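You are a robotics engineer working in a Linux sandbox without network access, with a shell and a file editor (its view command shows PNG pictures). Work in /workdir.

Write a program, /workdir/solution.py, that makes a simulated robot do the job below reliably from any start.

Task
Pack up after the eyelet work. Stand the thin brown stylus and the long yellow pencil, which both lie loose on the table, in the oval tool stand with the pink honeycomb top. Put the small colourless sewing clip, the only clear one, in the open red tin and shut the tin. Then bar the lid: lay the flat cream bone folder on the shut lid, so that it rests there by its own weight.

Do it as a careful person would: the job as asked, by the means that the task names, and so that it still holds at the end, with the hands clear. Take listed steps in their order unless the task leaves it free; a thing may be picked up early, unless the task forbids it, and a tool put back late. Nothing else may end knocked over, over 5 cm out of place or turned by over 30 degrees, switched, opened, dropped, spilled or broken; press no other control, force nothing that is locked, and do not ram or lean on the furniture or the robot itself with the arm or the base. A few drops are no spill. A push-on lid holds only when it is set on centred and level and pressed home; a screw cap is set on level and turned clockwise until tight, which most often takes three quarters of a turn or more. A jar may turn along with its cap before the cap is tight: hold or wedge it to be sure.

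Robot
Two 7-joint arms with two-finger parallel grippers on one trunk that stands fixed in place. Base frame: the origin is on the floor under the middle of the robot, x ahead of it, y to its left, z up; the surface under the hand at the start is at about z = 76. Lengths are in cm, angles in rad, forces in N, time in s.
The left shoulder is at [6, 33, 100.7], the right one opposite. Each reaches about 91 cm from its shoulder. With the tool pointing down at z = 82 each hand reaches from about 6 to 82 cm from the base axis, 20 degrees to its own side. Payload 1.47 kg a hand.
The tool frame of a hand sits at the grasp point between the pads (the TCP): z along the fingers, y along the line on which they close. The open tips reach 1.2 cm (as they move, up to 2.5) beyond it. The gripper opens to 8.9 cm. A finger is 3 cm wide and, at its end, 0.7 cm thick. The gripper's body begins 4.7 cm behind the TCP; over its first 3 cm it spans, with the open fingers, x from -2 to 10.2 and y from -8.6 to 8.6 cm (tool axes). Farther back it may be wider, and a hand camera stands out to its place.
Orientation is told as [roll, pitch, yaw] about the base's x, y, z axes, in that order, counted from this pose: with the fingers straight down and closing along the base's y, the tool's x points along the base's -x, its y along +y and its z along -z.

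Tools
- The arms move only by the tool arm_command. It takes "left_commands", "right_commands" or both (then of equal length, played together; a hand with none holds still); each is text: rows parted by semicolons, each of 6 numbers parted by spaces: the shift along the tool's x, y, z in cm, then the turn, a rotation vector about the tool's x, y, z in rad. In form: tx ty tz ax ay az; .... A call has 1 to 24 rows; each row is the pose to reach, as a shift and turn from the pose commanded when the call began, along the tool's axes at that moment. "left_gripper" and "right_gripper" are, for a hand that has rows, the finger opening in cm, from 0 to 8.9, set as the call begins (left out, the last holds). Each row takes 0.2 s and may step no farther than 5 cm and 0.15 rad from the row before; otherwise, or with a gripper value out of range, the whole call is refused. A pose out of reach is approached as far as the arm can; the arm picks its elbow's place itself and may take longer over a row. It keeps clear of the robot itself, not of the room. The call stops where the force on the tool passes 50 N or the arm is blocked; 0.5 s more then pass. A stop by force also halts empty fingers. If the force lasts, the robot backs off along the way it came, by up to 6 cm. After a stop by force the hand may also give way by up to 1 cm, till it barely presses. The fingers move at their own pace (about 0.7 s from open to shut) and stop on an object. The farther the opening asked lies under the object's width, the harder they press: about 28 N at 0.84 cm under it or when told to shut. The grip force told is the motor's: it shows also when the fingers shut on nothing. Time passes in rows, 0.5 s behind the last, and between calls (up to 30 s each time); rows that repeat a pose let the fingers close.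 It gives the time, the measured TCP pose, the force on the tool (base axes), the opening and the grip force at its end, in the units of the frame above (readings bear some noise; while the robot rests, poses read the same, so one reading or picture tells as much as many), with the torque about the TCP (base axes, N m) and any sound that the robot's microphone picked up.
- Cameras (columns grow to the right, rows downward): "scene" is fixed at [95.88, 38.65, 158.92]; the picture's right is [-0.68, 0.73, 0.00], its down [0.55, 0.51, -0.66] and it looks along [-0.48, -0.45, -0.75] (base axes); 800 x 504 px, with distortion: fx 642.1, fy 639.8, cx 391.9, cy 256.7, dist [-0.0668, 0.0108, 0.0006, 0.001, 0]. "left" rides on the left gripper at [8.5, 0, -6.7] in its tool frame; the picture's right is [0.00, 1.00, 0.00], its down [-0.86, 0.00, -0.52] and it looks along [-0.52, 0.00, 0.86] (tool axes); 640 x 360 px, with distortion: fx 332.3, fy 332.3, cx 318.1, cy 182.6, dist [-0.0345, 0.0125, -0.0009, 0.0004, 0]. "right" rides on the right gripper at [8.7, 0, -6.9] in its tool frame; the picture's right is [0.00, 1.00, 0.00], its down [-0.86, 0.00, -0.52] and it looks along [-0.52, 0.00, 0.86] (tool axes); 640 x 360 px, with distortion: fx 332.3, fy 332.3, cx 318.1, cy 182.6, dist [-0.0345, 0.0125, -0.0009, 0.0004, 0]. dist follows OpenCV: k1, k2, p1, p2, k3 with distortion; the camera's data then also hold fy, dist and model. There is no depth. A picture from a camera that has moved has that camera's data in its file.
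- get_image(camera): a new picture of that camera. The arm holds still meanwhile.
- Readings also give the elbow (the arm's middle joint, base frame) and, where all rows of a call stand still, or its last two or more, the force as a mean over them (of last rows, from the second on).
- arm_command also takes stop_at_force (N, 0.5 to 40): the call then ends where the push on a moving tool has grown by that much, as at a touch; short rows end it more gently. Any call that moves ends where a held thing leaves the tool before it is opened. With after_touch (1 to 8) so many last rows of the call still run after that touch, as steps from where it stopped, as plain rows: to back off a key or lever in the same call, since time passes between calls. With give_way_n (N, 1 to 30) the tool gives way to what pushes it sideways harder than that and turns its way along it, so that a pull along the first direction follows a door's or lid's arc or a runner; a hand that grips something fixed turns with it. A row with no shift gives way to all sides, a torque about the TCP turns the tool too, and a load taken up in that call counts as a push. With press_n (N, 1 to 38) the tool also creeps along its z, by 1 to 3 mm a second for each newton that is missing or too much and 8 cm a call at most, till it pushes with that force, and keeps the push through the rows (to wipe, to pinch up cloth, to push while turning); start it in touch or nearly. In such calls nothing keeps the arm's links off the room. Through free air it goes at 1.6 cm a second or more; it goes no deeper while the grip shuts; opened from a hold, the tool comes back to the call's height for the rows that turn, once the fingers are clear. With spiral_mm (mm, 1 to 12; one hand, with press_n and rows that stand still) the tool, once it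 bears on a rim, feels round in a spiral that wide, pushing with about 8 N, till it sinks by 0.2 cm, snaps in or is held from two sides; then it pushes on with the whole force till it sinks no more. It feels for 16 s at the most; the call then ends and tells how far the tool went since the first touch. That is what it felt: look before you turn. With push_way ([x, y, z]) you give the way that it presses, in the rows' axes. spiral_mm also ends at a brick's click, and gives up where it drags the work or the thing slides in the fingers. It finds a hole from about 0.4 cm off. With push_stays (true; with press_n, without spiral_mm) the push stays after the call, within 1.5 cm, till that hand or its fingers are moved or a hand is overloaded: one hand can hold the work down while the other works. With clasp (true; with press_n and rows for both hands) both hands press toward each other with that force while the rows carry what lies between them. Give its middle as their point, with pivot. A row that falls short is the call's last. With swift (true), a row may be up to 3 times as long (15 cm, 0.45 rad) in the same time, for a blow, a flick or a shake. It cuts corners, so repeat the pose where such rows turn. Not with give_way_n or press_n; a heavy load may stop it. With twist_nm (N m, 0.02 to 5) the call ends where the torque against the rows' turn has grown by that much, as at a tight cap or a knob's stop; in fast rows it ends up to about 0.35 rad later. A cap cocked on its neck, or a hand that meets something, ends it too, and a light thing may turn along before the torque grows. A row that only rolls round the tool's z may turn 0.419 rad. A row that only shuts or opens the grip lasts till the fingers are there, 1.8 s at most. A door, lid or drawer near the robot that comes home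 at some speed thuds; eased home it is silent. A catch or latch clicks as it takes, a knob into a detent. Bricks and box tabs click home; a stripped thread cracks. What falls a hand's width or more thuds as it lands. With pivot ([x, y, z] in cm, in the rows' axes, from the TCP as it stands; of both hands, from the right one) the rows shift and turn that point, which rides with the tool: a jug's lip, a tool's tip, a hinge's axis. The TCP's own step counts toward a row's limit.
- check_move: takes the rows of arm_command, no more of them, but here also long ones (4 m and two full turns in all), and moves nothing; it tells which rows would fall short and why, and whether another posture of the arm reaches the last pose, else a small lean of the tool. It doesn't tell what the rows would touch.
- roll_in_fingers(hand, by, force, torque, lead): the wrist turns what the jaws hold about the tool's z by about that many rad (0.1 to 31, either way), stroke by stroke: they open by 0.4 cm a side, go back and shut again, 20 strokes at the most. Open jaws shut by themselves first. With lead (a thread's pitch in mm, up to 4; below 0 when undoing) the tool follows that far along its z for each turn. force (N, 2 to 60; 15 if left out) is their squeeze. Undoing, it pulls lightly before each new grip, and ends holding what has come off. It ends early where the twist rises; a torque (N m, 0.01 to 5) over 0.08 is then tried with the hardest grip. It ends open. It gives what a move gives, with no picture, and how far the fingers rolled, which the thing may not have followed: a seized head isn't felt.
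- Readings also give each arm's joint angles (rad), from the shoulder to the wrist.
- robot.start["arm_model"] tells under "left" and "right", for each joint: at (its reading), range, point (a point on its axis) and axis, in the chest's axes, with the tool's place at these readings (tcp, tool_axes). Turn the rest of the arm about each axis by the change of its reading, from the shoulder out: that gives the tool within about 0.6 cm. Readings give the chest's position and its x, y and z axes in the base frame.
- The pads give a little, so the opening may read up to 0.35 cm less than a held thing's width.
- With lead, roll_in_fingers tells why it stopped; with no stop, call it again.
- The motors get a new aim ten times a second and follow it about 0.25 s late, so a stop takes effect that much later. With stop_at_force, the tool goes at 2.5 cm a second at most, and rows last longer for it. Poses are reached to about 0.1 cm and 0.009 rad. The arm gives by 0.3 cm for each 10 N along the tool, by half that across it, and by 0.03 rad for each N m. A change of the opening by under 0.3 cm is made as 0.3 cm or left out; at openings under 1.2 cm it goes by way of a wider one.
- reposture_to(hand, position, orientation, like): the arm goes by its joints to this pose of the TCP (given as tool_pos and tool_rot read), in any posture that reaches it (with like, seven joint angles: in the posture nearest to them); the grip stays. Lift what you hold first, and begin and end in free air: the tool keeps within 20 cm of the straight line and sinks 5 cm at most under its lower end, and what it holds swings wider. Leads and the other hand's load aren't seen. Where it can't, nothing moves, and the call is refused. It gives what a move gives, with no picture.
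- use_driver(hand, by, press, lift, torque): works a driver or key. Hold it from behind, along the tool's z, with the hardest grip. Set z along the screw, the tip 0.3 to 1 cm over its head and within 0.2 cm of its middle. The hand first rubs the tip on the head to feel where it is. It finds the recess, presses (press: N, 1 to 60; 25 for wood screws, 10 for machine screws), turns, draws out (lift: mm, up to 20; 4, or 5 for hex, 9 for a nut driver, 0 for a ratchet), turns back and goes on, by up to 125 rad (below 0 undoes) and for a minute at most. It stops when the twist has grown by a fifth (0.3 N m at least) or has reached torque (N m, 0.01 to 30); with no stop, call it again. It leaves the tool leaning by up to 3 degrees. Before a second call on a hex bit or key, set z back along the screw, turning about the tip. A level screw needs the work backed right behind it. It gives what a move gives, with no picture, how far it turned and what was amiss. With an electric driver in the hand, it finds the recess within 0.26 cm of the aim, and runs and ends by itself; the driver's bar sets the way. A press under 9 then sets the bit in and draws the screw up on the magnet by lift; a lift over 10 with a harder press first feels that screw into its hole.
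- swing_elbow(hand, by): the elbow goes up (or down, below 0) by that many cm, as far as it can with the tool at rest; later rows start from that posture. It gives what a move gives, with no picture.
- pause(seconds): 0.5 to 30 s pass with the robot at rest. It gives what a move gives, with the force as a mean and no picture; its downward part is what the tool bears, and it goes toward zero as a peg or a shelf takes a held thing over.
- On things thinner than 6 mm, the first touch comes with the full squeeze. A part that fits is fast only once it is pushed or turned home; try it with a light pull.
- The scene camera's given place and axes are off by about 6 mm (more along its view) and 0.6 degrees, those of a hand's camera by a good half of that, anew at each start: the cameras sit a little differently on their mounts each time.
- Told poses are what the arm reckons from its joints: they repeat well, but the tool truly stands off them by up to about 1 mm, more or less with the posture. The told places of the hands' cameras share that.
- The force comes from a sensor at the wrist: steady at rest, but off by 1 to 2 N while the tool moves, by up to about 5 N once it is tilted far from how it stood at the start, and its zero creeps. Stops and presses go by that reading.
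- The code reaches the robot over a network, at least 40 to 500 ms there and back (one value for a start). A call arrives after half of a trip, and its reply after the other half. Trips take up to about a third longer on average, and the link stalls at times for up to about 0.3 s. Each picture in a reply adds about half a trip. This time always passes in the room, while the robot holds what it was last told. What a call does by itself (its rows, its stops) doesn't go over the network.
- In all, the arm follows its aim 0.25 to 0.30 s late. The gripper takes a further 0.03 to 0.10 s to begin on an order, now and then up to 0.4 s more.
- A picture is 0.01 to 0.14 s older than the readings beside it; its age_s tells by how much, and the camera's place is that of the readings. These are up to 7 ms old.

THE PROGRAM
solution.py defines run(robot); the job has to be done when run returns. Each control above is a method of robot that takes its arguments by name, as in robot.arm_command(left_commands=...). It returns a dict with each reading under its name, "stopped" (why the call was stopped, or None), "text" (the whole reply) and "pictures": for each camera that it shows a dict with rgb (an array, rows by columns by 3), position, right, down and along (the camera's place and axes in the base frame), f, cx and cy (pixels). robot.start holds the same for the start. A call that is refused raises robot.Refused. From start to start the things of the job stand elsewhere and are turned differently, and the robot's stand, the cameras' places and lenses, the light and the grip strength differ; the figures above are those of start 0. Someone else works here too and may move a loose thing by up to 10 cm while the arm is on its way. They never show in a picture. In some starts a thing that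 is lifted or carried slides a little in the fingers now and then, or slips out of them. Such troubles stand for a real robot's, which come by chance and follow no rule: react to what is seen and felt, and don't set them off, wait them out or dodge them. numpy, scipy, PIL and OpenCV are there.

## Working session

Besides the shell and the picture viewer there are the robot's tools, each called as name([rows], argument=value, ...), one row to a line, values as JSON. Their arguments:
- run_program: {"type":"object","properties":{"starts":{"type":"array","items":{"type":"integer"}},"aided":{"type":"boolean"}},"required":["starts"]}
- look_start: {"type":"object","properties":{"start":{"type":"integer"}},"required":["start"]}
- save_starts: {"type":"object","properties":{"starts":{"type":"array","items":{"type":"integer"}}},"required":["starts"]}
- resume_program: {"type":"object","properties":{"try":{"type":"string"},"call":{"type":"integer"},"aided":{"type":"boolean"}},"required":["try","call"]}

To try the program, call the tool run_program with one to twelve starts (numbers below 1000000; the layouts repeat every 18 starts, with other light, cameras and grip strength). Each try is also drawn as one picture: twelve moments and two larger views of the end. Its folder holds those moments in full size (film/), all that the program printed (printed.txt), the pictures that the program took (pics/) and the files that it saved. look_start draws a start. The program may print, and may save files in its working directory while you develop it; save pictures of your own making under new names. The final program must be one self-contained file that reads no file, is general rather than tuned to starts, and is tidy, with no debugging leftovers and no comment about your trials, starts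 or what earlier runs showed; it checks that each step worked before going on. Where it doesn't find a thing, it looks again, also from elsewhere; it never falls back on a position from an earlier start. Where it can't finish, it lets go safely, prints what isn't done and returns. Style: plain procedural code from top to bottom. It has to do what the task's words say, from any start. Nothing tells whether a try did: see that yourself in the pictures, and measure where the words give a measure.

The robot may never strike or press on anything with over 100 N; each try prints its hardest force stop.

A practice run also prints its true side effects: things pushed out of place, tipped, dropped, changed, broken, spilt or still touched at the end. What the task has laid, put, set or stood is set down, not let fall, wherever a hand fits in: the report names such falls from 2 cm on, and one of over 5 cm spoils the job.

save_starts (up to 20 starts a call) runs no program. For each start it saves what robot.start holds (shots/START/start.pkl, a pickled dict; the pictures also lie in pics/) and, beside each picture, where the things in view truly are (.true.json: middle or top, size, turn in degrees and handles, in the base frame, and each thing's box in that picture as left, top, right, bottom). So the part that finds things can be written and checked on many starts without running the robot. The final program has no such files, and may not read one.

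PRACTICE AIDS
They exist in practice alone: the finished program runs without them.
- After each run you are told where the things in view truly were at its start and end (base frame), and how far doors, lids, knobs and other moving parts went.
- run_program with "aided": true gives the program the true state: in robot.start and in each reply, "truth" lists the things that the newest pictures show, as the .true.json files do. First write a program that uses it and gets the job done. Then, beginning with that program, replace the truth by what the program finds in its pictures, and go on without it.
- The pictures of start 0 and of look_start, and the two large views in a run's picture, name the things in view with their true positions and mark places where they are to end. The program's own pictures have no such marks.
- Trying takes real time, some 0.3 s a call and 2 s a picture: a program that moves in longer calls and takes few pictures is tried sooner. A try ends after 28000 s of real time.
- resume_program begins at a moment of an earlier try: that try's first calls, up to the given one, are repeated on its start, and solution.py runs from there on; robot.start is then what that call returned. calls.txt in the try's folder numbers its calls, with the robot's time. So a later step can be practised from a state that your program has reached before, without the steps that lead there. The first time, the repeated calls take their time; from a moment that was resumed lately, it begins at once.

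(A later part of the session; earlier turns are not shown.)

run_program(starts=[100,101,102,103,104,105,106,107,108,109,111,113], aided=true)

```text
start 100: the program ran to its end; ended at 532 s after 231 calls; force stops 0; side effects: none; picture: runs/022_start100/film.png
truly, at the start (base frame, cm): pencil middle [47.5, -16.8, 76.4], turned -90.0 degrees; tool stand middle [65.0, -3.0, 77.7], turned -90.0 degrees; embossing stylus middle [46.0, 4.1, 76.3], turned -90.0 degrees; sewing clip middle [61.0, 27.0, 76.3], turned -90.0 degrees; eyelet tin middle [60.0, 15.0, 76.5], turned -90.0 degrees; tin lid middle [60.0, 20.4, 80.4], turned to 115.0 degrees (shut 0.0, open 115.0); bone folder middle [83.6, -11.1, 76.5], turned -174.0 degrees; eyelet middle [60.3, 12.8, 76.3], turned -53.0 degrees; eyelet middle [60.7, 13.9, 76.3], turned -53.0 degrees; eyelet middle [58.8, 15.0, 76.3], turned -53.0 degrees; eyelet middle [60.9, 16.1, 76.3], turned -53.0 degrees; eyelet middle [60.0, 17.2, 76.3], turned -53.0 degrees; pear card middle [82.5, -16.8, 77.6], turned 23.0 degrees; clip jaw middle [61.0, 26.8, 76.6], turned to -0.0 degrees (shut 0.0, open 32.0)
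truly, at the end (base frame, cm): pencil middle [65.1, -5.8, 83.9], turned 166.0 degrees; tool stand middle [65.0, -3.0, 77.7], turned -90.0 degrees; embossing stylus middle [64.3, -0.3, 82.9], turned -165.0 degrees; eyelet tin middle [59.8, 14.2, 76.5], turned -89.0 degrees; tin lid middle [59.8, 14.2, 77.2], turned to 1.1 degrees (shut 0.0, open 115.0); bone folder middle [59.9, 14.4, 77.6], turned -179.0 degrees
truly, parts that move: tin lid turns from 0 (shut) to 115 (open) degrees: 115 at the start, -0 to 115 on the way, 1.1 at the end; clip jaw turns from 0 (shut) to 32 (open) degrees: -0 at the start, -0 to 2 on the way, -0 at the end; clip jaw turns from 0 (shut) to 32 (open) degrees: -0 at the start, -0 to -0 on the way, -0 at the end; clip jaw turns from 0 (shut) to 32 (open) degrees: 2 at the start, 2 to 2 on the way, 2 at the end; booklet cover turns from 0 (shut) to 178 (open) degrees: -0 at the start, -0 to -0 on the way, -0 at the end; tag end turns from 0 (shut) to 80 (open) degrees: 0 at the start, 0 to 0 on the way, -0 at the end; clip jaw turns from 0 (shut) to 32 (open) degrees: -0 at the start, -0 to -0 on the way, -0 at the end; clip jaw turns from 0 (shut) to 32 (open) degrees: -0 at the start, -0 to -0 on the way, -0 at the end
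Trouble: the folder slipped out of the fingers
Trouble: the folder slipped out of the fingers
Trouble: the folder slipped out of the fingers
Trouble: the right arm fell short
Trouble: the right arm fell short
Trouble: the right arm fell short
Trouble: the right arm fell short

start 101: the program ran to its end; ended at 416 s after 195 calls; force stops 0; side effects: card pear was pushed out of place; picture: runs/022_start101/film.png
truly, at the start (base frame, cm): pencil middle [37.5, -21.8, 76.4], turned -90.0 degrees; tool stand middle [55.0, -8.0, 77.7], turned -90.0 degrees; embossing stylus middle [36.0, -0.9, 76.3], turned -90.0 degrees; sewing clip middle [51.0, 22.0, 76.3], turned -90.0 degrees; eyelet tin middle [50.0, 10.0, 76.5], turned -90.0 degrees; tin lid middle [50.0, 15.4, 80.4], turned to 115.0 degrees (shut 0.0, open 115.0); bone folder middle [73.6, -16.1, 76.5], turned -174.0 degrees; clip jaw middle [51.0, 21.8, 76.6], turned to -0.0 degrees (shut 0.0, open 32.0); eyelet middle [50.0, 12.2, 76.3], turned -53.0 degrees; eyelet middle [48.8, 10.0, 76.3], turned -53.0 degrees; eyelet middle [50.9, 11.1, 76.3], turned -53.0 degrees; eyelet middle [50.7, 8.9, 76.3], turned -53.0 degrees; eyelet middle [50.3, 7.8, 76.3], turned -53.0 degrees; plain gift tag middle [63.3, 36.5, 76.0], turned 121.0 degrees; tag end middle [65.6, 37.9, 76.0], turned to 0.0 degrees (shut 0.0, open 80.0); clip jaw middle [71.9, 5.2, 76.8], turned to 2.0 degrees (shut 0.0, open 32.0)
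truly, at the end (base frame, cm): pencil middle [55.0, -10.9, 83.9], turned 166.0 degrees; tool stand middle [55.0, -8.0, 77.7], turned -90.0 degrees; embossing stylus middle [54.3, -5.4, 82.9], turned -163.0 degrees; eyelet tin middle [50.3, 9.4, 76.5], turned -90.0 degrees; tin lid middle [50.3, 9.4, 77.2], turned to 1.1 degrees (shut 0.0, open 115.0); bone folder middle [50.1, 9.6, 77.6], turned -177.0 degrees; plain gift tag middle [63.3, 36.5, 76.0], turned 121.0 degrees; tag end middle [65.6, 37.9, 76.0], turned to 0.0 degrees (shut 0.0, open 80.0); plain gift tag middle [66.0, 46.2, 76.0], turned 38.0 degrees; tag end middle [67.6, 44.1, 76.0], turned to 0.0 degrees (shut 0.0, open 80.0); rubber stamp middle [65.0, -56.0, 79.2], turned -80.0 degrees; album page middle [67.5, 56.5, 76.0], turned -73.0 degrees
truly, parts that move: tin lid turns from 0 (shut) to 115 (open) degrees: 115 at the start, 0.2 to 115 on the way, 1.1 at the end; clip jaw turns from 0 (shut) to 32 (open) degrees: -0 at the start, -0 to -0 on the way, -0 at the end; tag end turns from 0 (shut) to 80 (open) degrees: 0 at the start, 0 to 0 on the way, -0 at the end; clip jaw turns from 0 (shut) to 32 (open) degrees: 2 at the start, 2 to 2 on the way, 2 at the end; clip jaw turns from 0 (shut) to 32 (open) degrees: -0 at the start, -0 to 2 on the way, -0 at the end; tag end turns from 0 (shut) to 80 (open) degrees: 0 at the start, 0 to 0 on the way, 0 at the end; tag end turns from 0 (shut) to 80 (open) degrees: 0 at the start, 0 to 0 on the way, 0 at the end; booklet cover turns from 0 (shut) to 178 (open) degrees: -0 at the start, -0 to -0 on the way, -0 at the end
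Trouble: stopped in row 1 (right hand): the held thing left the tool; 
Trouble: the folder slipped out of the fingers

start 102: the program ran to its end; ended at 437 s after 180 calls; force stops 0; side effects: none; picture: runs/022_start102/film.png
truly, at the start (base frame, cm): pencil middle [47.5, -31.8, 76.4], turned -90.0 degrees; tool stand middle [65.0, -18.0, 77.7], turned -90.0 degrees; embossing stylus middle [46.0, -10.9, 76.3], turned -90.0 degrees; sewing clip middle [61.0, 12.0, 76.3], turned -90.0 degrees; eyelet tin middle [60.0, 0.0, 76.5], turned -90.0 degrees; tin lid middle [60.0, 5.4, 80.4], turned to 115.0 degrees (shut 0.0, open 115.0); bone folder middle [83.6, -26.1, 76.5], turned -174.0 degrees; clip jaw middle [61.0, 11.8, 76.6], turned to -0.0 degrees (shut 0.0, open 32.0); eyelet middle [60.0, 2.2, 76.3], turned -53.0 degrees; eyelet middle [58.8, 0.0, 76.3], turned -53.0 degrees; eyelet middle [60.9, 1.1, 76.3], turned -53.0 degrees; eyelet middle [60.7, -1.1, 76.3], turned -53.0 degrees; eyelet middle [60.3, -2.2, 76.3], turned -53.0 degrees
truly, at the end (base frame, cm): pencil middle [65.1, -20.9, 83.9], turned 158.0 degrees; tool stand middle [65.0, -18.0, 77.7], turned -90.0 degrees; embossing stylus middle [65.2, -15.4, 82.9], turned 161.0 degrees; eyelet tin middle [60.1, -0.1, 76.5], turned -90.0 degrees; tin lid middle [60.1, -0.1, 77.2], turned to 1.0 degrees (shut 0.0, open 115.0); bone folder middle [60.1, 0.0, 77.6], turned 179.0 degrees
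truly, parts that move: tin lid turns from 0 (shut) to 115 (open) degrees: 115 at the start, 0.1 to 115 on the way, 1 at the end; clip jaw turns from 0 (shut) to 32 (open) degrees: -0 at the start, -0 to 2 on the way, -0 at the end; tag end turns from 0 (shut) to 80 (open) degrees: 0 at the start, 0 to 0 on the way, -0 at the end; clip jaw turns from 0 (shut) to 32 (open) degrees: -0 at the start, -0 to -0 on the way, -0 at the end; clip jaw turns from 0 (shut) to 32 (open) degrees: 2 at the start, 2 to 2 on the way, 2 at the end; booklet cover turns from 0 (shut) to 178 (open) degrees: -0 at the start, -0 to -0 on the way, -0 at the end; pliers handle turns from 0 (shut) to 8 (open) degrees: -0 at the start, -0 to -0 on the way, -0 at the end; clip jaw turns from 0 (shut) to 32 (open) degrees: -0 at the start, -0 to -0 on the way, -0 at the end
Trouble: the fingers didn't get the clip

start 103: the program ran to its end; ended at 347 s after 168 calls; force stops 0; side effects: none; picture: runs/022_start103/film.png
truly, at the start (base frame, cm): pencil middle [47.5, -31.8, 76.4], turned -90.0 degrees; tool stand middle [65.0, -18.0, 77.7], turned -90.0 degrees; embossing stylus middle [46.0, -10.9, 76.3], turned -90.0 degrees; sewing clip middle [61.0, 12.0, 76.3], turned -90.0 degrees; eyelet tin middle [60.0, 0.0, 76.5], turned -90.0 degrees; tin lid middle [60.0, 5.4, 80.4], turned to 115.0 degrees (shut 0.0, open 115.0); bone folder middle [83.6, -26.1, 76.5], turned -174.0 degrees; clip jaw middle [61.0, 11.8, 76.6], turned to -0.0 degrees (shut 0.0, open 32.0); eyelet middle [60.0, 2.2, 76.3], turned -53.0 degrees; eyelet middle [58.8, 0.0, 76.3], turned -53.0 degrees; eyelet middle [60.9, 1.1, 76.3], turned -53.0 degrees; eyelet middle [60.7, -1.1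, 76.3], turned -53.0 degrees; eyelet middle [60.3, -2.2, 76.3], turned -53.0 degrees; plain gift tag middle [73.3, 26.5, 76.0], turned 121.0 degrees
truly, at the end (base frame, cm): pencil middle [65.7, -20.8, 83.7], turned 156.0 degrees; tool stand middle [65.0, -18.0, 77.7], turned -90.0 degrees; embossing stylus middle [65.3, -15.4, 82.9], turned 169.0 degrees; sewing clip middle [62.0, -1.6, 76.7], turned -89.0 degrees; eyelet tin middle [60.1, -0.1, 76.5], turned -90.0 degrees; tin lid middle [60.1, -0.1, 77.2], turned to 1.1 degrees (shut 0.0, open 115.0); bone folder middle [60.2, -0.1, 77.6], turned -180.0 degrees
truly, parts that move: tin lid turns from 0 (shut) to 115 (open) degrees: 115 at the start, 0.1 to 115 on the way, 1.1 at the end; clip jaw turns from 0 (shut) to 32 (open) degrees: -0 at the start, -0 to 2 on the way, -0 at the end; tag end turns from 0 (shut) to 80 (open) degrees: 0 at the start, 0 to 0 on the way, 0 at the end; clip jaw turns from 0 (shut) to 32 (open) degrees: -0 at the start, -0 to -0 on the way, -0 at the end; clip jaw turns from 0 (shut) to 32 (open) degrees: 2 at the start, 2 to 2 on the way, 2 at the end; booklet cover turns from 0 (shut) to 178 (open) degrees: -0 at the start, -0 to -0 on the way, -0 at the end; tag end turns from 0 (shut) to 80 (open) degrees: 0 at the start, 0 to 0 on the way, 0 at the end; tag end turns from 0 (shut) to 80 (open) degrees: -0 at the start, -0 to -0 on the way, -0 at the end

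start 104: the program ran to its end; ended at 365 s after 172 calls; force stops 0; side effects: none; picture: runs/022_start104/film.png
truly, at the start (base frame, cm): pencil middle [32.5, -31.8, 76.4], turned -90.0 degrees; tool stand middle [50.0, -18.0, 77.7], turned -90.0 degrees; embossing stylus middle [31.0, -10.9, 76.3], turned -90.0 degrees; sewing clip middle [46.0, 12.0, 76.3], turned -90.0 degrees; eyelet tin middle [45.0, 0.0, 76.5], turned -90.0 degrees; tin lid middle [45.0, 5.4, 80.4], turned to 115.0 degrees (shut 0.0, open 115.0); bone folder middle [68.6, -26.1, 76.5], turned -174.0 degrees; clip jaw middle [46.0, 11.8, 76.6], turned to -0.0 degrees (shut 0.0, open 32.0); eyelet middle [45.3, -2.2, 76.3], turned -53.0 degrees; eyelet middle [45.0, 2.2, 76.3], turned -53.0 degrees; eyelet middle [43.8, 0.0, 76.3], turned -53.0 degrees; eyelet middle [45.9, 1.1, 76.3], turned -53.0 degrees; eyelet middle [45.7, -1.1, 76.3], turned -53.0 degrees; pear card middle [67.5, -31.8, 77.6], turned 23.0 degrees; glue bottle middle [70.1, -8.6, 78.2], turned 146.0 degrees; offcut card middle [67.9, -37.1, 76.0], turned 19.0 degrees
truly, at the end (base frame, cm): pencil middle [50.6, -20.7, 83.7], turned 141.0 degrees; tool stand middle [50.0, -18.0, 77.7], turned -90.0 degrees; embossing stylus middle [49.3, -15.2, 82.8], turned 171.0 degrees; sewing clip middle [47.0, -2.1, 76.7], turned -90.0 degrees; eyelet tin middle [44.9, 0.0, 76.5], turned -90.0 degrees; tin lid middle [44.9, 0.0, 77.2], turned to 1.0 degrees (shut 0.0, open 115.0); bone folder middle [45.0, 0.0, 77.6], turned 179.0 degrees; plain gift tag middle [58.3, 26.5, 76.0], turned 121.0 degrees; tag end middle [60.6, 27.9, 76.0], turned to 0.0 degrees (shut 0.0, open 80.0); pear card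 middle [67.3, -31.4, 77.5], turned 22.0 degrees; rubber stamp middle [60.0, -66.0, 79.2], turned -80.0 degrees; ruler middle [71.6, -42.1, 76.2], turned -33.0 degrees; eyelet middle [45.2, -2.2, 76.3], turned -53.0 degrees; eyelet middle [44.9, 2.2, 76.3], turned -53.0 degrees; clip jaw middle [47.0, -2.2, 77.0], turned to -0.0 degrees (shut 0.0, open 32.0)
truly, parts that move: tin lid turns from 0 (shut) to 115 (open) degrees: 115 at the start, 0 to 115 on the way, 1 at the end; clip jaw turns from 0 (shut) to 32 (open) degrees: -0 at the start, -0 to 2 on the way, -0 at the end; tag end turns from 0 (shut) to 80 (open) degrees: 0 at the start, 0 to 0 on the way, 0 at the end; tag end turns from 0 (shut) to 80 (open) degrees: 0 at the start, 0 to 0 on the way, 0 at the end; clip jaw turns from 0 (shut) to 32 (open) degrees: 2 at the start, 2 to 2 on the way, 2 at the end; booklet cover turns from 0 (shut) to 178 (open) degrees: -0 at the start, -0 to -0 on the way, -0 at the end; clip jaw turns from 0 (shut) to 32 (open) degrees: 2.1 at the start, 2.1 to 2.1 on the way, 2.1 at the end; tag end turns from 0 (shut) to 80 (open) degrees: -0 at the start, -0 to -0 on the way, 0 at the end

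start 105: the program ran to its end; ended at 352 s after 168 calls; force stops 0; side effects: tag manila tipped; strip tipped; strip tipped; scrap manila was pushed out of place; strip was pushed out of place; tag manila was pushed out of place; picture: runs/022_start105/film.png
truly, at the start (base frame, cm): pencil middle [42.5, -31.8, 76.4], turned -90.0 degrees; tool stand middle [60.0, -18.0, 77.7], turned -90.0 degrees; embossing stylus middle [41.0, -10.9, 76.3], turned -90.0 degrees; sewing clip middle [56.0, 12.0, 76.3], turned -90.0 degrees; eyelet tin middle [55.0, 0.0, 76.5], turned -90.0 degrees; tin lid middle [55.0, 5.4, 80.4], turned to 115.0 degrees (shut 0.0, open 115.0); bone folder middle [78.6, -26.1, 76.5], turned -174.0 degrees; clip jaw middle [56.0, 11.8, 76.6], turned to -0.0 degrees (shut 0.0, open 32.0); eyelet middle [53.8, 0.0, 76.3], turned -53.0 degrees; eyelet middle [55.0, 2.2, 76.3], turned -53.0 degrees; eyelet middle [55.9, 1.1, 76.3], turned -53.0 degrees; eyelet middle [55.7, -1.1, 76.3], turned -53.0 degrees; eyelet middle [55.3, -2.2, 76.3], turned -53.0 degrees
truly, at the end (base frame, cm): pencil middle [60.0, -20.9, 83.9], turned 158.0 degrees; tool stand middle [60.0, -18.0, 77.7], turned -90.0 degrees; embossing stylus middle [60.1, -15.4, 82.9], turned -177.0 degrees; sewing clip middle [56.7, -1.8, 76.7], turned -83.0 degrees; eyelet tin middle [55.0, 0.0, 76.5], turned -90.0 degrees; tin lid middle [55.0, 0.0, 77.2], turned to 1.0 degrees (shut 0.0, open 115.0); bone folder middle [55.1, 0.0, 77.6], turned 180.0 degrees; plain gift tag middle [68.3, 26.5, 76.0], turned 121.0 degrees; plain gift tag middle [71.0, 36.2, 76.0], turned 38.0 degrees; tag end middle [70.6, 27.9, 76.0], turned to 0.0 degrees (shut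 0.0, open 80.0); tag end middle [72.6, 34.1, 76.0], turned to 0.0 degrees (shut 0.0, open 80.0)
truly, parts that move: tin lid turns from 0 (shut) to 115 (open) degrees: 115 at the start, 0.1 to 115 on the way, 1 at the end; clip jaw turns from 0 (shut) to 32 (open) degrees: -0 at the start, -0 to 2 on the way, -0 at the end; tag end turns from 0 (shut) to 80 (open) degrees: 0 at the start, 0 to 0 on the way, 0 at the end; tag end turns from 0 (shut) to 80 (open) degrees: 0 at the start, 0 to 0 on the way, 0 at the end; tag end turns from 0 (shut) to 80 (open) degrees: 0 at the start, 0 to 0 on the way, 0 at the end; clip jaw turns from 0 (shut) to 32 (open) degrees: -0 at the start, -0 to -0 on the way, -0 at the end; clip jaw turns from 0 (shut) to 32 (open) degrees: 2 at the start, 2 to 2 on the way, 2 at the end; booklet cover turns from 0 (shut) to 178 (open) degrees: -0 at the start, -0 to -0 on the way, -0 at the end

start 106: the program ran to its end; ended at 356 s after 185 calls; force stops 0; side effects: none; picture: runs/022_start106/film.png
truly, at the start (base frame, cm): pencil middle [37.5, -21.8, 76.4], turned -90.0 degrees; tool stand middle [55.0, -8.0, 77.7], turned -90.0 degrees; embossing stylus middle [36.0, -0.9, 76.3], turned -90.0 degrees; sewing clip middle [51.0, 22.0, 76.3], turned -90.0 degrees; eyelet tin middle [50.0, 10.0, 76.5], turned -90.0 degrees; tin lid middle [50.0, 15.4, 80.4], turned to 115.0 degrees (shut 0.0, open 115.0); bone folder middle [73.6, -16.1, 76.5], turned -174.0 degrees; eyelet middle [48.8, 10.0, 76.3], turned -53.0 degrees; eyelet middle [50.0, 12.2, 76.3], turned -53.0 degrees; eyelet middle [50.9, 11.1, 76.3], turned -53.0 degrees; eyelet middle [50.7, 8.9, 76.3], turned -53.0 degrees; eyelet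 middle [50.3, 7.8, 76.3], turned -53.0 degrees; clip jaw middle [51.0, 21.8, 76.6], turned to -0.0 degrees (shut 0.0, open 32.0)
truly, at the end (base frame, cm): pencil middle [55.1, -10.9, 83.9], turned 165.0 degrees; tool stand middle [55.0, -8.0, 77.7], turned -90.0 degrees; embossing stylus middle [54.4, -5.4, 82.9], turned -165.0 degrees; eyelet tin middle [50.1, 9.9, 76.5], turned -90.0 degrees; tin lid middle [50.1, 9.9, 77.2], turned to 1.0 degrees (shut 0.0, open 115.0); bone folder middle [50.1, 10.1, 77.6], turned -134.0 degrees; plain gift tag middle [63.3, 36.5, 76.0], turned 121.0 degrees; tag end middle [65.6, 37.9, 76.0], turned to 0.0 degrees (shut 0.0, open 80.0); plain gift tag middle [66.0, 46.2, 76.0], turned 38.0 degrees; tag end middle [67.6, 44.1, 76.0], turned to 0.0 degrees (shut 0.0, open 80.0); rubber stamp middle [65.0, -56.0, 79.2], turned -80.0 degrees; album page middle [67.5, 56.5, 76.0], turned -73.0 degrees
truly, parts that move: tin lid turns from 0 (shut) to 115 (open) degrees: 115 at the start, 0.1 to 115 on the way, 1 at the end; clip jaw turns from 0 (shut) to 32 (open) degrees: -0 at the start, -0 to 2 on the way, -0 at the end; clip jaw turns from 0 (shut) to 32 (open) degrees: -0 at the start, -0 to -0 on the way, -0 at the end; clip jaw turns from 0 (shut) to 32 (open) degrees: 2 at the start, 2 to 2 on the way, 2 at the end; tag end turns from 0 (shut) to 80 (open) degrees: 0 at the start, 0 to 0 on the way, -0 at the end; tag end turns from 0 (shut) to 80 (open) degrees: 0 at the start, 0 to 0 on the way, 0 at the end; tag end turns from 0 (shut) to 80 (open) degrees: 0 at the start, 0 to 0 on the way, 0 at the end; booklet cover turns from 0 (shut) to 178 (open) degrees: -0 at the start, -0 to -0 on the way, -0 at the end
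Trouble: the folder slipped out of the fingers

start 107: the program ran to its end; ended at 449 s after 205 calls; force stops 0; side effects: card pear was pushed out of place; picture: runs/022_start107/film.png
truly, at the start (base frame, cm): pencil middle [32.5, -31.8, 76.4], turned -90.0 degrees; tool stand middle [50.0, -18.0, 77.7], turned -90.0 degrees; embossing stylus middle [31.0, -10.9, 76.3], turned -90.0 degrees; sewing clip middle [46.0, 12.0, 76.3], turned -90.0 degrees; eyelet tin middle [45.0, 0.0, 76.5], turned -90.0 degrees; tin lid middle [45.0, 5.4, 80.4], turned to 115.0 degrees (shut 0.0, open 115.0); bone folder middle [68.6, -26.1, 76.5], turned -174.0 degrees; eyelet middle [45.3, -2.2, 76.3], turned -53.0 degrees; eyelet middle [45.7, -1.1, 76.3], turned -53.0 degrees; clip jaw middle [46.0, 11.8, 76.6], turned to -0.0 degrees (shut 0.0, open 32.0); eyelet middle [43.8, 0.0, 76.3], turned -53.0 degrees; eyelet middle [45.0, 2.2, 76.3], turned -53.0 degrees; eyelet middle [45.9, 1.1, 76.3], turned -53.0 degrees; pear card middle [67.5, -31.8, 77.6], turned 23.0 degrees; glue bottle middle [70.1, -8.6, 78.2], turned 146.0 degrees; offcut card middle [67.9, -37.1, 76.0], turned 19.0 degrees
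truly, at the end (base frame, cm): pencil middle [50.5, -20.3, 83.7], turned 143.0 degrees; tool stand middle [50.0, -18.0, 77.7], turned -90.0 degrees; embossing stylus middle [49.2, -15.3, 82.9], turned 173.0 degrees; eyelet tin middle [45.0, -0.1, 76.5], turned -90.0 degrees; tin lid middle [45.0, -0.1, 77.2], turned to 0.9 degrees (shut 0.0, open 115.0); bone folder middle [45.1, 0.1, 77.6], turned -180.0 degrees; plain gift tag middle [58.3, 26.5, 76.0], turned 121.0 degrees; plain gift tag middle [61.0, 36.2, 76.0], turned 38.0 degrees; tag end middle [60.6, 27.9, 76.0], turned to 0.0 degrees (shut 0.0, open 80.0); tag end middle [62.6, 34.1, 76.0], turned to 0.0 degrees (shut 0.0, open 80.0); album page middle [62.5, 46.5, 76.0], turned -73.0 degrees; pear card middle [67.0, -30.9, 76.5], turned 16.0 degrees; offcut card middle [67.9, -37.1, 76.0], turned 19.0 degrees; rubber stamp middle [60.0, -66.0, 79.2], turned -80.0 degrees; garden photo middle [70.5, 28.5, 76.0], turned -109.0 degrees; ruler middle [71.6, -42.1, 76.1], turned -33.0 degrees
truly, parts that move: tin lid turns from 0 (shut) to 115 (open) degrees: 115 at the start, 0.2 to 115 on the way, 0.9 at the end; clip jaw turns from 0 (shut) to 32 (open) degrees: -0 at the start, -0 to 2 on the way, -0 at the end; tag end turns from 0 (shut) to 80 (open) degrees: 0 at the start, 0 to 0 on the way, 0 at the end; tag end turns from 0 (shut) to 80 (open) degrees: 0 at the start, 0 to 0 on the way, 0 at the end; clip jaw turns from 0 (shut) to 32 (open) degrees: 2 at the start, 2 to 2.2 on the way, 2.2 at the end; booklet cover turns from 0 (shut) to 178 (open) degrees: -0 at the start, -0 to -0 on the way, -0 at the end; clip jaw turns from 0 (shut) to 32 (open) degrees: 2.1 at the start, 2.1 to 2.1 on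 the way, 2.1 at the end; tag end turns from 0 (shut) to 80 (open) degrees: -0 at the start, -0 to -0 on the way, -0 at the end
Trouble: the fingers didn't get the clip

start 108: the program ran to its end; ended at 364 s after 180 calls; force stops 0; side effects: none; picture: runs/022_start108/film.png
truly, at the start (base frame, cm): pencil middle [42.5, -21.8, 76.4], turned -90.0 degrees; tool stand middle [60.0, -8.0, 77.7], turned -90.0 degrees; embossing stylus middle [41.0, -0.9, 76.3], turned -90.0 degrees; sewing clip middle [56.0, 22.0, 76.3], turned -90.0 degrees; eyelet tin middle [55.0, 10.0, 76.5], turned -90.0 degrees; tin lid middle [55.0, 15.4, 80.4], turned to 115.0 degrees (shut 0.0, open 115.0); bone folder middle [78.6, -16.1, 76.5], turned -174.0 degrees; clip jaw middle [56.0, 21.8, 76.6], turned to -0.0 degrees (shut 0.0, open 32.0); eyelet middle [55.0, 12.2, 76.3], turned -53.0 degrees; eyelet middle [53.8, 10.0, 76.3], turned -53.0 degrees; eyelet middle [55.9, 11.1, 76.3], turned -53.0 degrees; eyelet middle [55.7, 8.9, 76.3], turned -53.0 degrees; eyelet middle [55.3, 7.8, 76.3], turned -53.0 degrees
truly, at the end (base frame, cm): pencil middle [60.0, -10.8, 83.9], turned 162.0 degrees; tool stand middle [60.0, -8.0, 77.7], turned -90.0 degrees; embossing stylus middle [59.3, -5.1, 82.8], turned -173.0 degrees; eyelet tin middle [55.0, 9.9, 76.5], turned -90.0 degrees; tin lid middle [55.0, 9.9, 77.2], turned to 0.8 degrees (shut 0.0, open 115.0); bone folder middle [55.2, 10.0, 77.6], turned -180.0 degrees; plain gift tag middle [68.3, 36.5, 76.0], turned 121.0 degrees; tag end middle [70.6, 37.9, 76.0], turned to 0.0 degrees (shut 0.0, open 80.0); plain gift tag middle [71.0, 46.2, 76.0], turned 38.0 degrees
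truly, parts that move: tin lid turns from 0 (shut) to 115 (open) degrees: 115 at the start, 0.5 to 115 on the way, 0.8 at the end; clip jaw turns from 0 (shut) to 32 (open) degrees: -0 at the start, -0 to 2 on the way, -0 at the end; clip jaw turns from 0 (shut) to 32 (open) degrees: -0 at the start, -0 to -0 on the way, -0 at the end; tag end turns from 0 (shut) to 80 (open) degrees: 0 at the start, 0 to 0 on the way, 0 at the end; clip jaw turns from 0 (shut) to 32 (open) degrees: 2 at the start, 2 to 2 on the way, 2 at the end; booklet cover turns from 0 (shut) to 178 (open) degrees: -0 at the start, -0 to -0 on the way, -0 at the end; clip jaw turns from 0 (shut) to 32 (open) degrees: -0 at the start, -0 to -0 on the way, -0 at the end; clip jaw turns from 0 (shut) to 32 (open) degrees: -0 at the start, -0 to -0 on the way, -0 at the end
Trouble: the fingers didn't get the clip

start 109: the program ran to its end; ended at 437 s after 195 calls; force stops 0; side effects: tag manila tipped; strip tipped; strip tipped; chad on the floor; sheet orchard was pushed out of place; card pear was pushed out of place; picture: runs/022_start109/film.png
truly, at the start (base frame, cm): pencil middle [32.5, -16.8, 76.4], turned -90.0 degrees; tool stand middle [50.0, -3.0, 77.7], turned -90.0 degrees; embossing stylus middle [31.0, 4.1, 76.3], turned -90.0 degrees; sewing clip middle [46.0, 27.0, 76.3], turned -90.0 degrees; eyelet tin middle [45.0, 15.0, 76.5], turned -90.0 degrees; tin lid middle [45.0, 20.4, 80.4], turned to 115.0 degrees (shut 0.0, open 115.0); bone folder middle [68.6, -11.1, 76.5], turned -174.0 degrees; clip jaw middle [46.0, 26.8, 76.6], turned to -0.0 degrees (shut 0.0, open 32.0); eyelet middle [45.0, 17.2, 76.3], turned -53.0 degrees; eyelet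 middle [43.8, 15.0, 76.3], turned -53.0 degrees; eyelet middle [45.9, 16.1, 76.3], turned -53.0 degrees; eyelet middle [45.7, 13.9, 76.3], turned -53.0 degrees; eyelet middle [45.3, 12.8, 76.3], turned -53.0 degrees; plain gift tag middle [58.3, 41.5, 76.0], turned 121.0 degrees; tag end middle [60.6, 42.9, 76.0], turned to 0.0 degrees (shut 0.0, open 80.0); clip jaw middle [66.9, 10.2, 76.8], turned to 2.0 degrees (shut 0.0, open 32.0)
truly, at the end (base frame, cm): pencil middle [50.0, -6.0, 83.9], turned -155.0 degrees; tool stand middle [50.0, -3.0, 77.7], turned -90.0 degrees; embossing stylus middle [49.2, -0.2, 82.8], turned -168.0 degrees; eyelet tin middle [45.3, 14.7, 76.5], turned -90.0 degrees; tin lid middle [45.3, 14.7, 77.2], turned to 0.9 degrees (shut 0.0, open 115.0); bone folder middle [45.1, 14.6, 77.6], turned -134.0 degrees; plain gift tag middle [58.3, 41.5, 76.0], turned 121.0 degrees; tag end middle [60.6, 42.9, 76.0], turned to 0.0 degrees (shut 0.0, open 80.0); rubber stamp middle [60.0, -51.0, 79.2], turned -80.0 degrees; plain gift tag middle [61.0, 51.2, 76.0], turned 38.0 degrees; tag end middle [62.6, 49.1, 76.0], turned to 0.0 degrees (shut 0.0, open 80.0); offcut card middle [67.8, -34.8, 76.0], turned -34.0 degrees; offcut card middle [64.5, -54.3, 76.0], turned -26.0 degrees; offcut card middle [69.5, -35.8, 76.1], turned -28.0 degrees; title card middle [60.0, -63.0, 76.0], turned -94.0 degrees; garden photo middle [70.5, 43.5, 76.0], turned -109.0 degrees
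truly, parts that move: tin lid turns from 0 (shut) to 115 (open) degrees: 115 at the start, 0.3 to 115 on the way, 0.9 at the end; clip jaw turns from 0 (shut) to 32 (open) degrees: -0 at the start, -0 to -0 on the way, -0 at the end; tag end turns from 0 (shut) to 80 (open) degrees: 0 at the start, 0 to 0 on the way, 0 at the end; clip jaw turns from 0 (shut) to 32 (open) degrees: 2 at the start, 2 to 2.2 on the way, 2.2 at the end; clip jaw turns from 0 (shut) to 32 (open) degrees: -0 at the start, -0 to 2.2 on the way, -0 at the end; pliers handle turns from 0 (shut) to 8 (open) degrees: -0 at the start, -0 to -0 on the way, -0 at the end; booklet cover turns from 0 (shut) to 178 (open) degrees: -0 at the start, -0 to -0 on the way, -0 at the end; clip jaw turns from 0 (shut) to 32 (open) degrees: -0 at the start, -0 to -0 on the way, -0 at the end
Trouble: the fingers didn't get the folder
Trouble: a finger met something beside the folder

start 111: the program ran to its end; ended at 385 s after 171 calls; force stops 0; side effects: none; picture: runs/022_start111/film.png
truly, at the start (base frame, cm): pencil middle [32.5, -31.8, 76.4], turned -90.0 degrees; tool stand middle [50.0, -18.0, 77.7], turned -90.0 degrees; embossing stylus middle [31.0, -10.9, 76.3], turned -90.0 degrees; sewing clip middle [46.0, 12.0, 76.3], turned -90.0 degrees; eyelet tin middle [45.0, 0.0, 76.5], turned -90.0 degrees; tin lid middle [45.0, 5.4, 80.4], turned to 115.0 degrees (shut 0.0, open 115.0); bone folder middle [68.6, -26.1, 76.5], turned -174.0 degrees; clip jaw middle [46.0, 11.8, 76.6], turned to -0.0 degrees (shut 0.0, open 32.0); eyelet middle [45.0, 2.2, 76.3], turned -53.0 degrees; eyelet middle [43.8, 0.0, 76.3], turned -53.0 degrees; eyelet middle [45.9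, 1.1, 76.3], turned -53.0 degrees; eyelet middle [45.7, -1.1, 76.3], turned -53.0 degrees; eyelet middle [45.3, -2.2, 76.3], turned -53.0 degrees; pear card middle [67.5, -31.8, 77.6], turned 23.0 degrees; plain gift tag middle [58.3, 26.5, 76.0], turned 121.0 degrees; offcut card middle [67.9, -37.1, 76.0], turned 19.0 degrees
truly, at the end (base frame, cm): pencil middle [50.1, -20.8, 83.9], turned 139.0 degrees; tool stand middle [50.0, -18.0, 77.7], turned -90.0 degrees; embossing stylus middle [49.0, -14.4, 82.3], turned 180.0 degrees; sewing clip middle [43.7, -2.1, 76.7], turned -134.0 degrees; eyelet tin middle [45.1, -0.1, 76.5], turned -89.0 degrees; tin lid middle [45.1, -0.1, 77.2], turned to 1.0 degrees (shut 0.0, open 115.0); bone folder middle [45.1, 0.2, 77.6], turned -135.0 degrees; plain gift tag middle [58.3, 26.5, 76.0], turned 121.0 degrees; plain gift tag middle [61.0, 36.2, 76.0], turned 38.0 degrees; tag end middle [60.6, 27.9, 76.0], turned to 0.0 degrees (shut 0.0, open 80.0); tag end middle [62.6, 34.1, 76.0], turned to 0.0 degrees (shut 0.0, open 80.0); album page middle [62.5, 46.5, 76.0], turned -73.0 degrees; pear card middle [67.5, -31.6, 77.5], turned 22.0 degrees; offcut card middle [67.9, -37.1, 76.0], turned 19.0 degrees; rubber stamp middle [60.0, -66.0, 79.2], turned -80.0 degrees; clip jaw middle [43.6, -2.1, 77.0], turned to -0.0 degrees (shut 0.0, open 32.0)
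truly, parts that move: tin lid turns from 0 (shut) to 115 (open) degrees: 115 at the start, 0.1 to 115 on the way, 1 at the end; clip jaw turns from 0 (shut) to 32 (open) degrees: -0 at the start, -0 to 2 on the way, -0 at the end; tag end turns from 0 (shut) to 80 (open) degrees: 0 at the start, 0 to 0 on the way, 0 at the end; tag end turns from 0 (shut) to 80 (open) degrees: 0 at the start, 0 to 0 on the way, 0 at the end; clip jaw turns from 0 (shut) to 32 (open) degrees: 2 at the start, 2 to 2 on the way, 2 at the end; booklet cover turns from 0 (shut) to 178 (open) degrees: -0 at the start, -0 to -0 on the way, -0 at the end; clip jaw turns from 0 (shut) to 32 (open) degrees: 2.1 at the start, 2.1 to 2.1 on the way, 2.1 at the end; tag end turns from 0 (shut) to 80 (open) degrees: -0 at the start, -0 to -0 on the way, -0 at the end

start 113: the program ran to its end; ended at 367 s after 165 calls; force stops 0; side effects: none; picture: runs/022_start113/film.png
truly, at the start (base frame, cm): pencil middle [42.5, -11.7, 76.4], turned -90.0 degrees; tool stand middle [60.0, 2.0, 77.7], turned -90.0 degrees; embossing stylus middle [41.0, 9.1, 76.3], turned -90.0 degrees; sewing clip middle [56.0, 32.0, 76.3], turned -90.0 degrees; eyelet tin middle [55.0, 20.0, 76.5], turned -90.0 degrees; tin lid middle [55.0, 25.4, 80.4], turned to 115.0 degrees (shut 0.0, open 115.0); bone folder middle [78.6, -6.1, 76.5], turned -174.0 degrees; clip jaw middle [56.0, 31.8, 76.6], turned to -0.0 degrees (shut 0.0, open 32.0); eyelet middle [55.0, 22.2, 76.3], turned -53.0 degrees; eyelet middle [53.8, 20.0, 76.3], turned -53.0 degrees; eyelet middle [55.9, 21.1, 76.3], turned -53.0 degrees; eyelet middle [55.7, 18.9, 76.3], turned -53.0 degrees; eyelet middle [55.3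, 17.8, 76.3], turned -53.0 degrees; plain gift tag middle [68.2, 46.5, 76.0], turned 121.0 degrees; tag end middle [70.6, 47.9, 76.0], turned to 0.0 degrees (shut 0.0, open 80.0)
truly, at the end (base frame, cm): pencil middle [60.2, -0.8, 83.9], turned 175.0 degrees; tool stand middle [60.0, 2.0, 77.7], turned -90.0 degrees; embossing stylus middle [59.3, 4.6, 82.9], turned 177.0 degrees; eyelet tin middle [55.1, 19.9, 76.5], turned -90.0 degrees; tin lid middle [55.1, 19.9, 77.2], turned to 1.0 degrees (shut 0.0, open 115.0); bone folder middle [55.1, 19.9, 77.6], turned -134.0 degrees; plain gift tag middle [68.2, 46.5, 76.0], turned 121.0 degrees; rubber stamp middle [70.0, -46.0, 79.2], turned -80.0 degrees; tag end middle [70.6, 47.9, 76.0], turned to 0.0 degrees (shut 0.0, open 80.0)
truly, parts that move: tin lid turns from 0 (shut) to 115 (open) degrees: 115 at the start, 0.1 to 115 on the way, 1 at the end; clip jaw turns from 0 (shut) to 32 (open) degrees: -0 at the start, -0 to 2 on the way, -0 at the end; tag end turns from 0 (shut) to 80 (open) degrees: 0 at the start, 0 to 0 on the way, 0 at the end; clip jaw turns from 0 (shut) to 32 (open) degrees: -0 at the start, -0 to -0 on the way, -0 at the end; clip jaw turns from 0 (shut) to 32 (open) degrees: 2 at the start, 2 to 2 on the way, 2 at the end; booklet cover turns from 0 (shut) to 178 (open) degrees: -0 at the start, -0 to -0 on the way, -0 at the end; pliers handle turns from 0 (shut) to 8 (open) degrees: -0 at the start, -0 to -0 on the way, -0 at the end; clip jaw turns from 0 (shut) to 32 (open) degrees: -0 at the start, -0 to -0 on the way, -0 at the end
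```

```bash
cd /workdir && ls && wc -l src/* && cat dev/build.sh && ls runs | tail -30
```

```text
dev
final.py
pics
runs
shots
solution.py
src
start0
   51 src/a_head.py
  411 src/b_vision.py
  347 src/c_motion.py
  385 src/d_steps.py
 1194 total
#!/bin/sh
cd /workdir
cat src/a_head.py src/b_vision.py src/c_motion.py src/d_steps.py > final.py
if [ "$1" = final ]; then cp final.py solution.py; else cat final.py dev/hooks.py > solution.py; fi
python -c "import ast;ast.parse(open('solution.py').read())" && wc -l final.py
015_start21
015_start23
015_start4
015_start7
015_start8
016_start10
016_start13
016_start15
016_start17
016_start18
016_start21
016_start23
016_start4
017_start10
018_start10
019_start10
020_start21
021_start17
022_start100
022_start101
022_start102
022_start103
022_start104
022_start105
022_start106
022_start107
022_start108
022_start109
022_start111
022_start113
```

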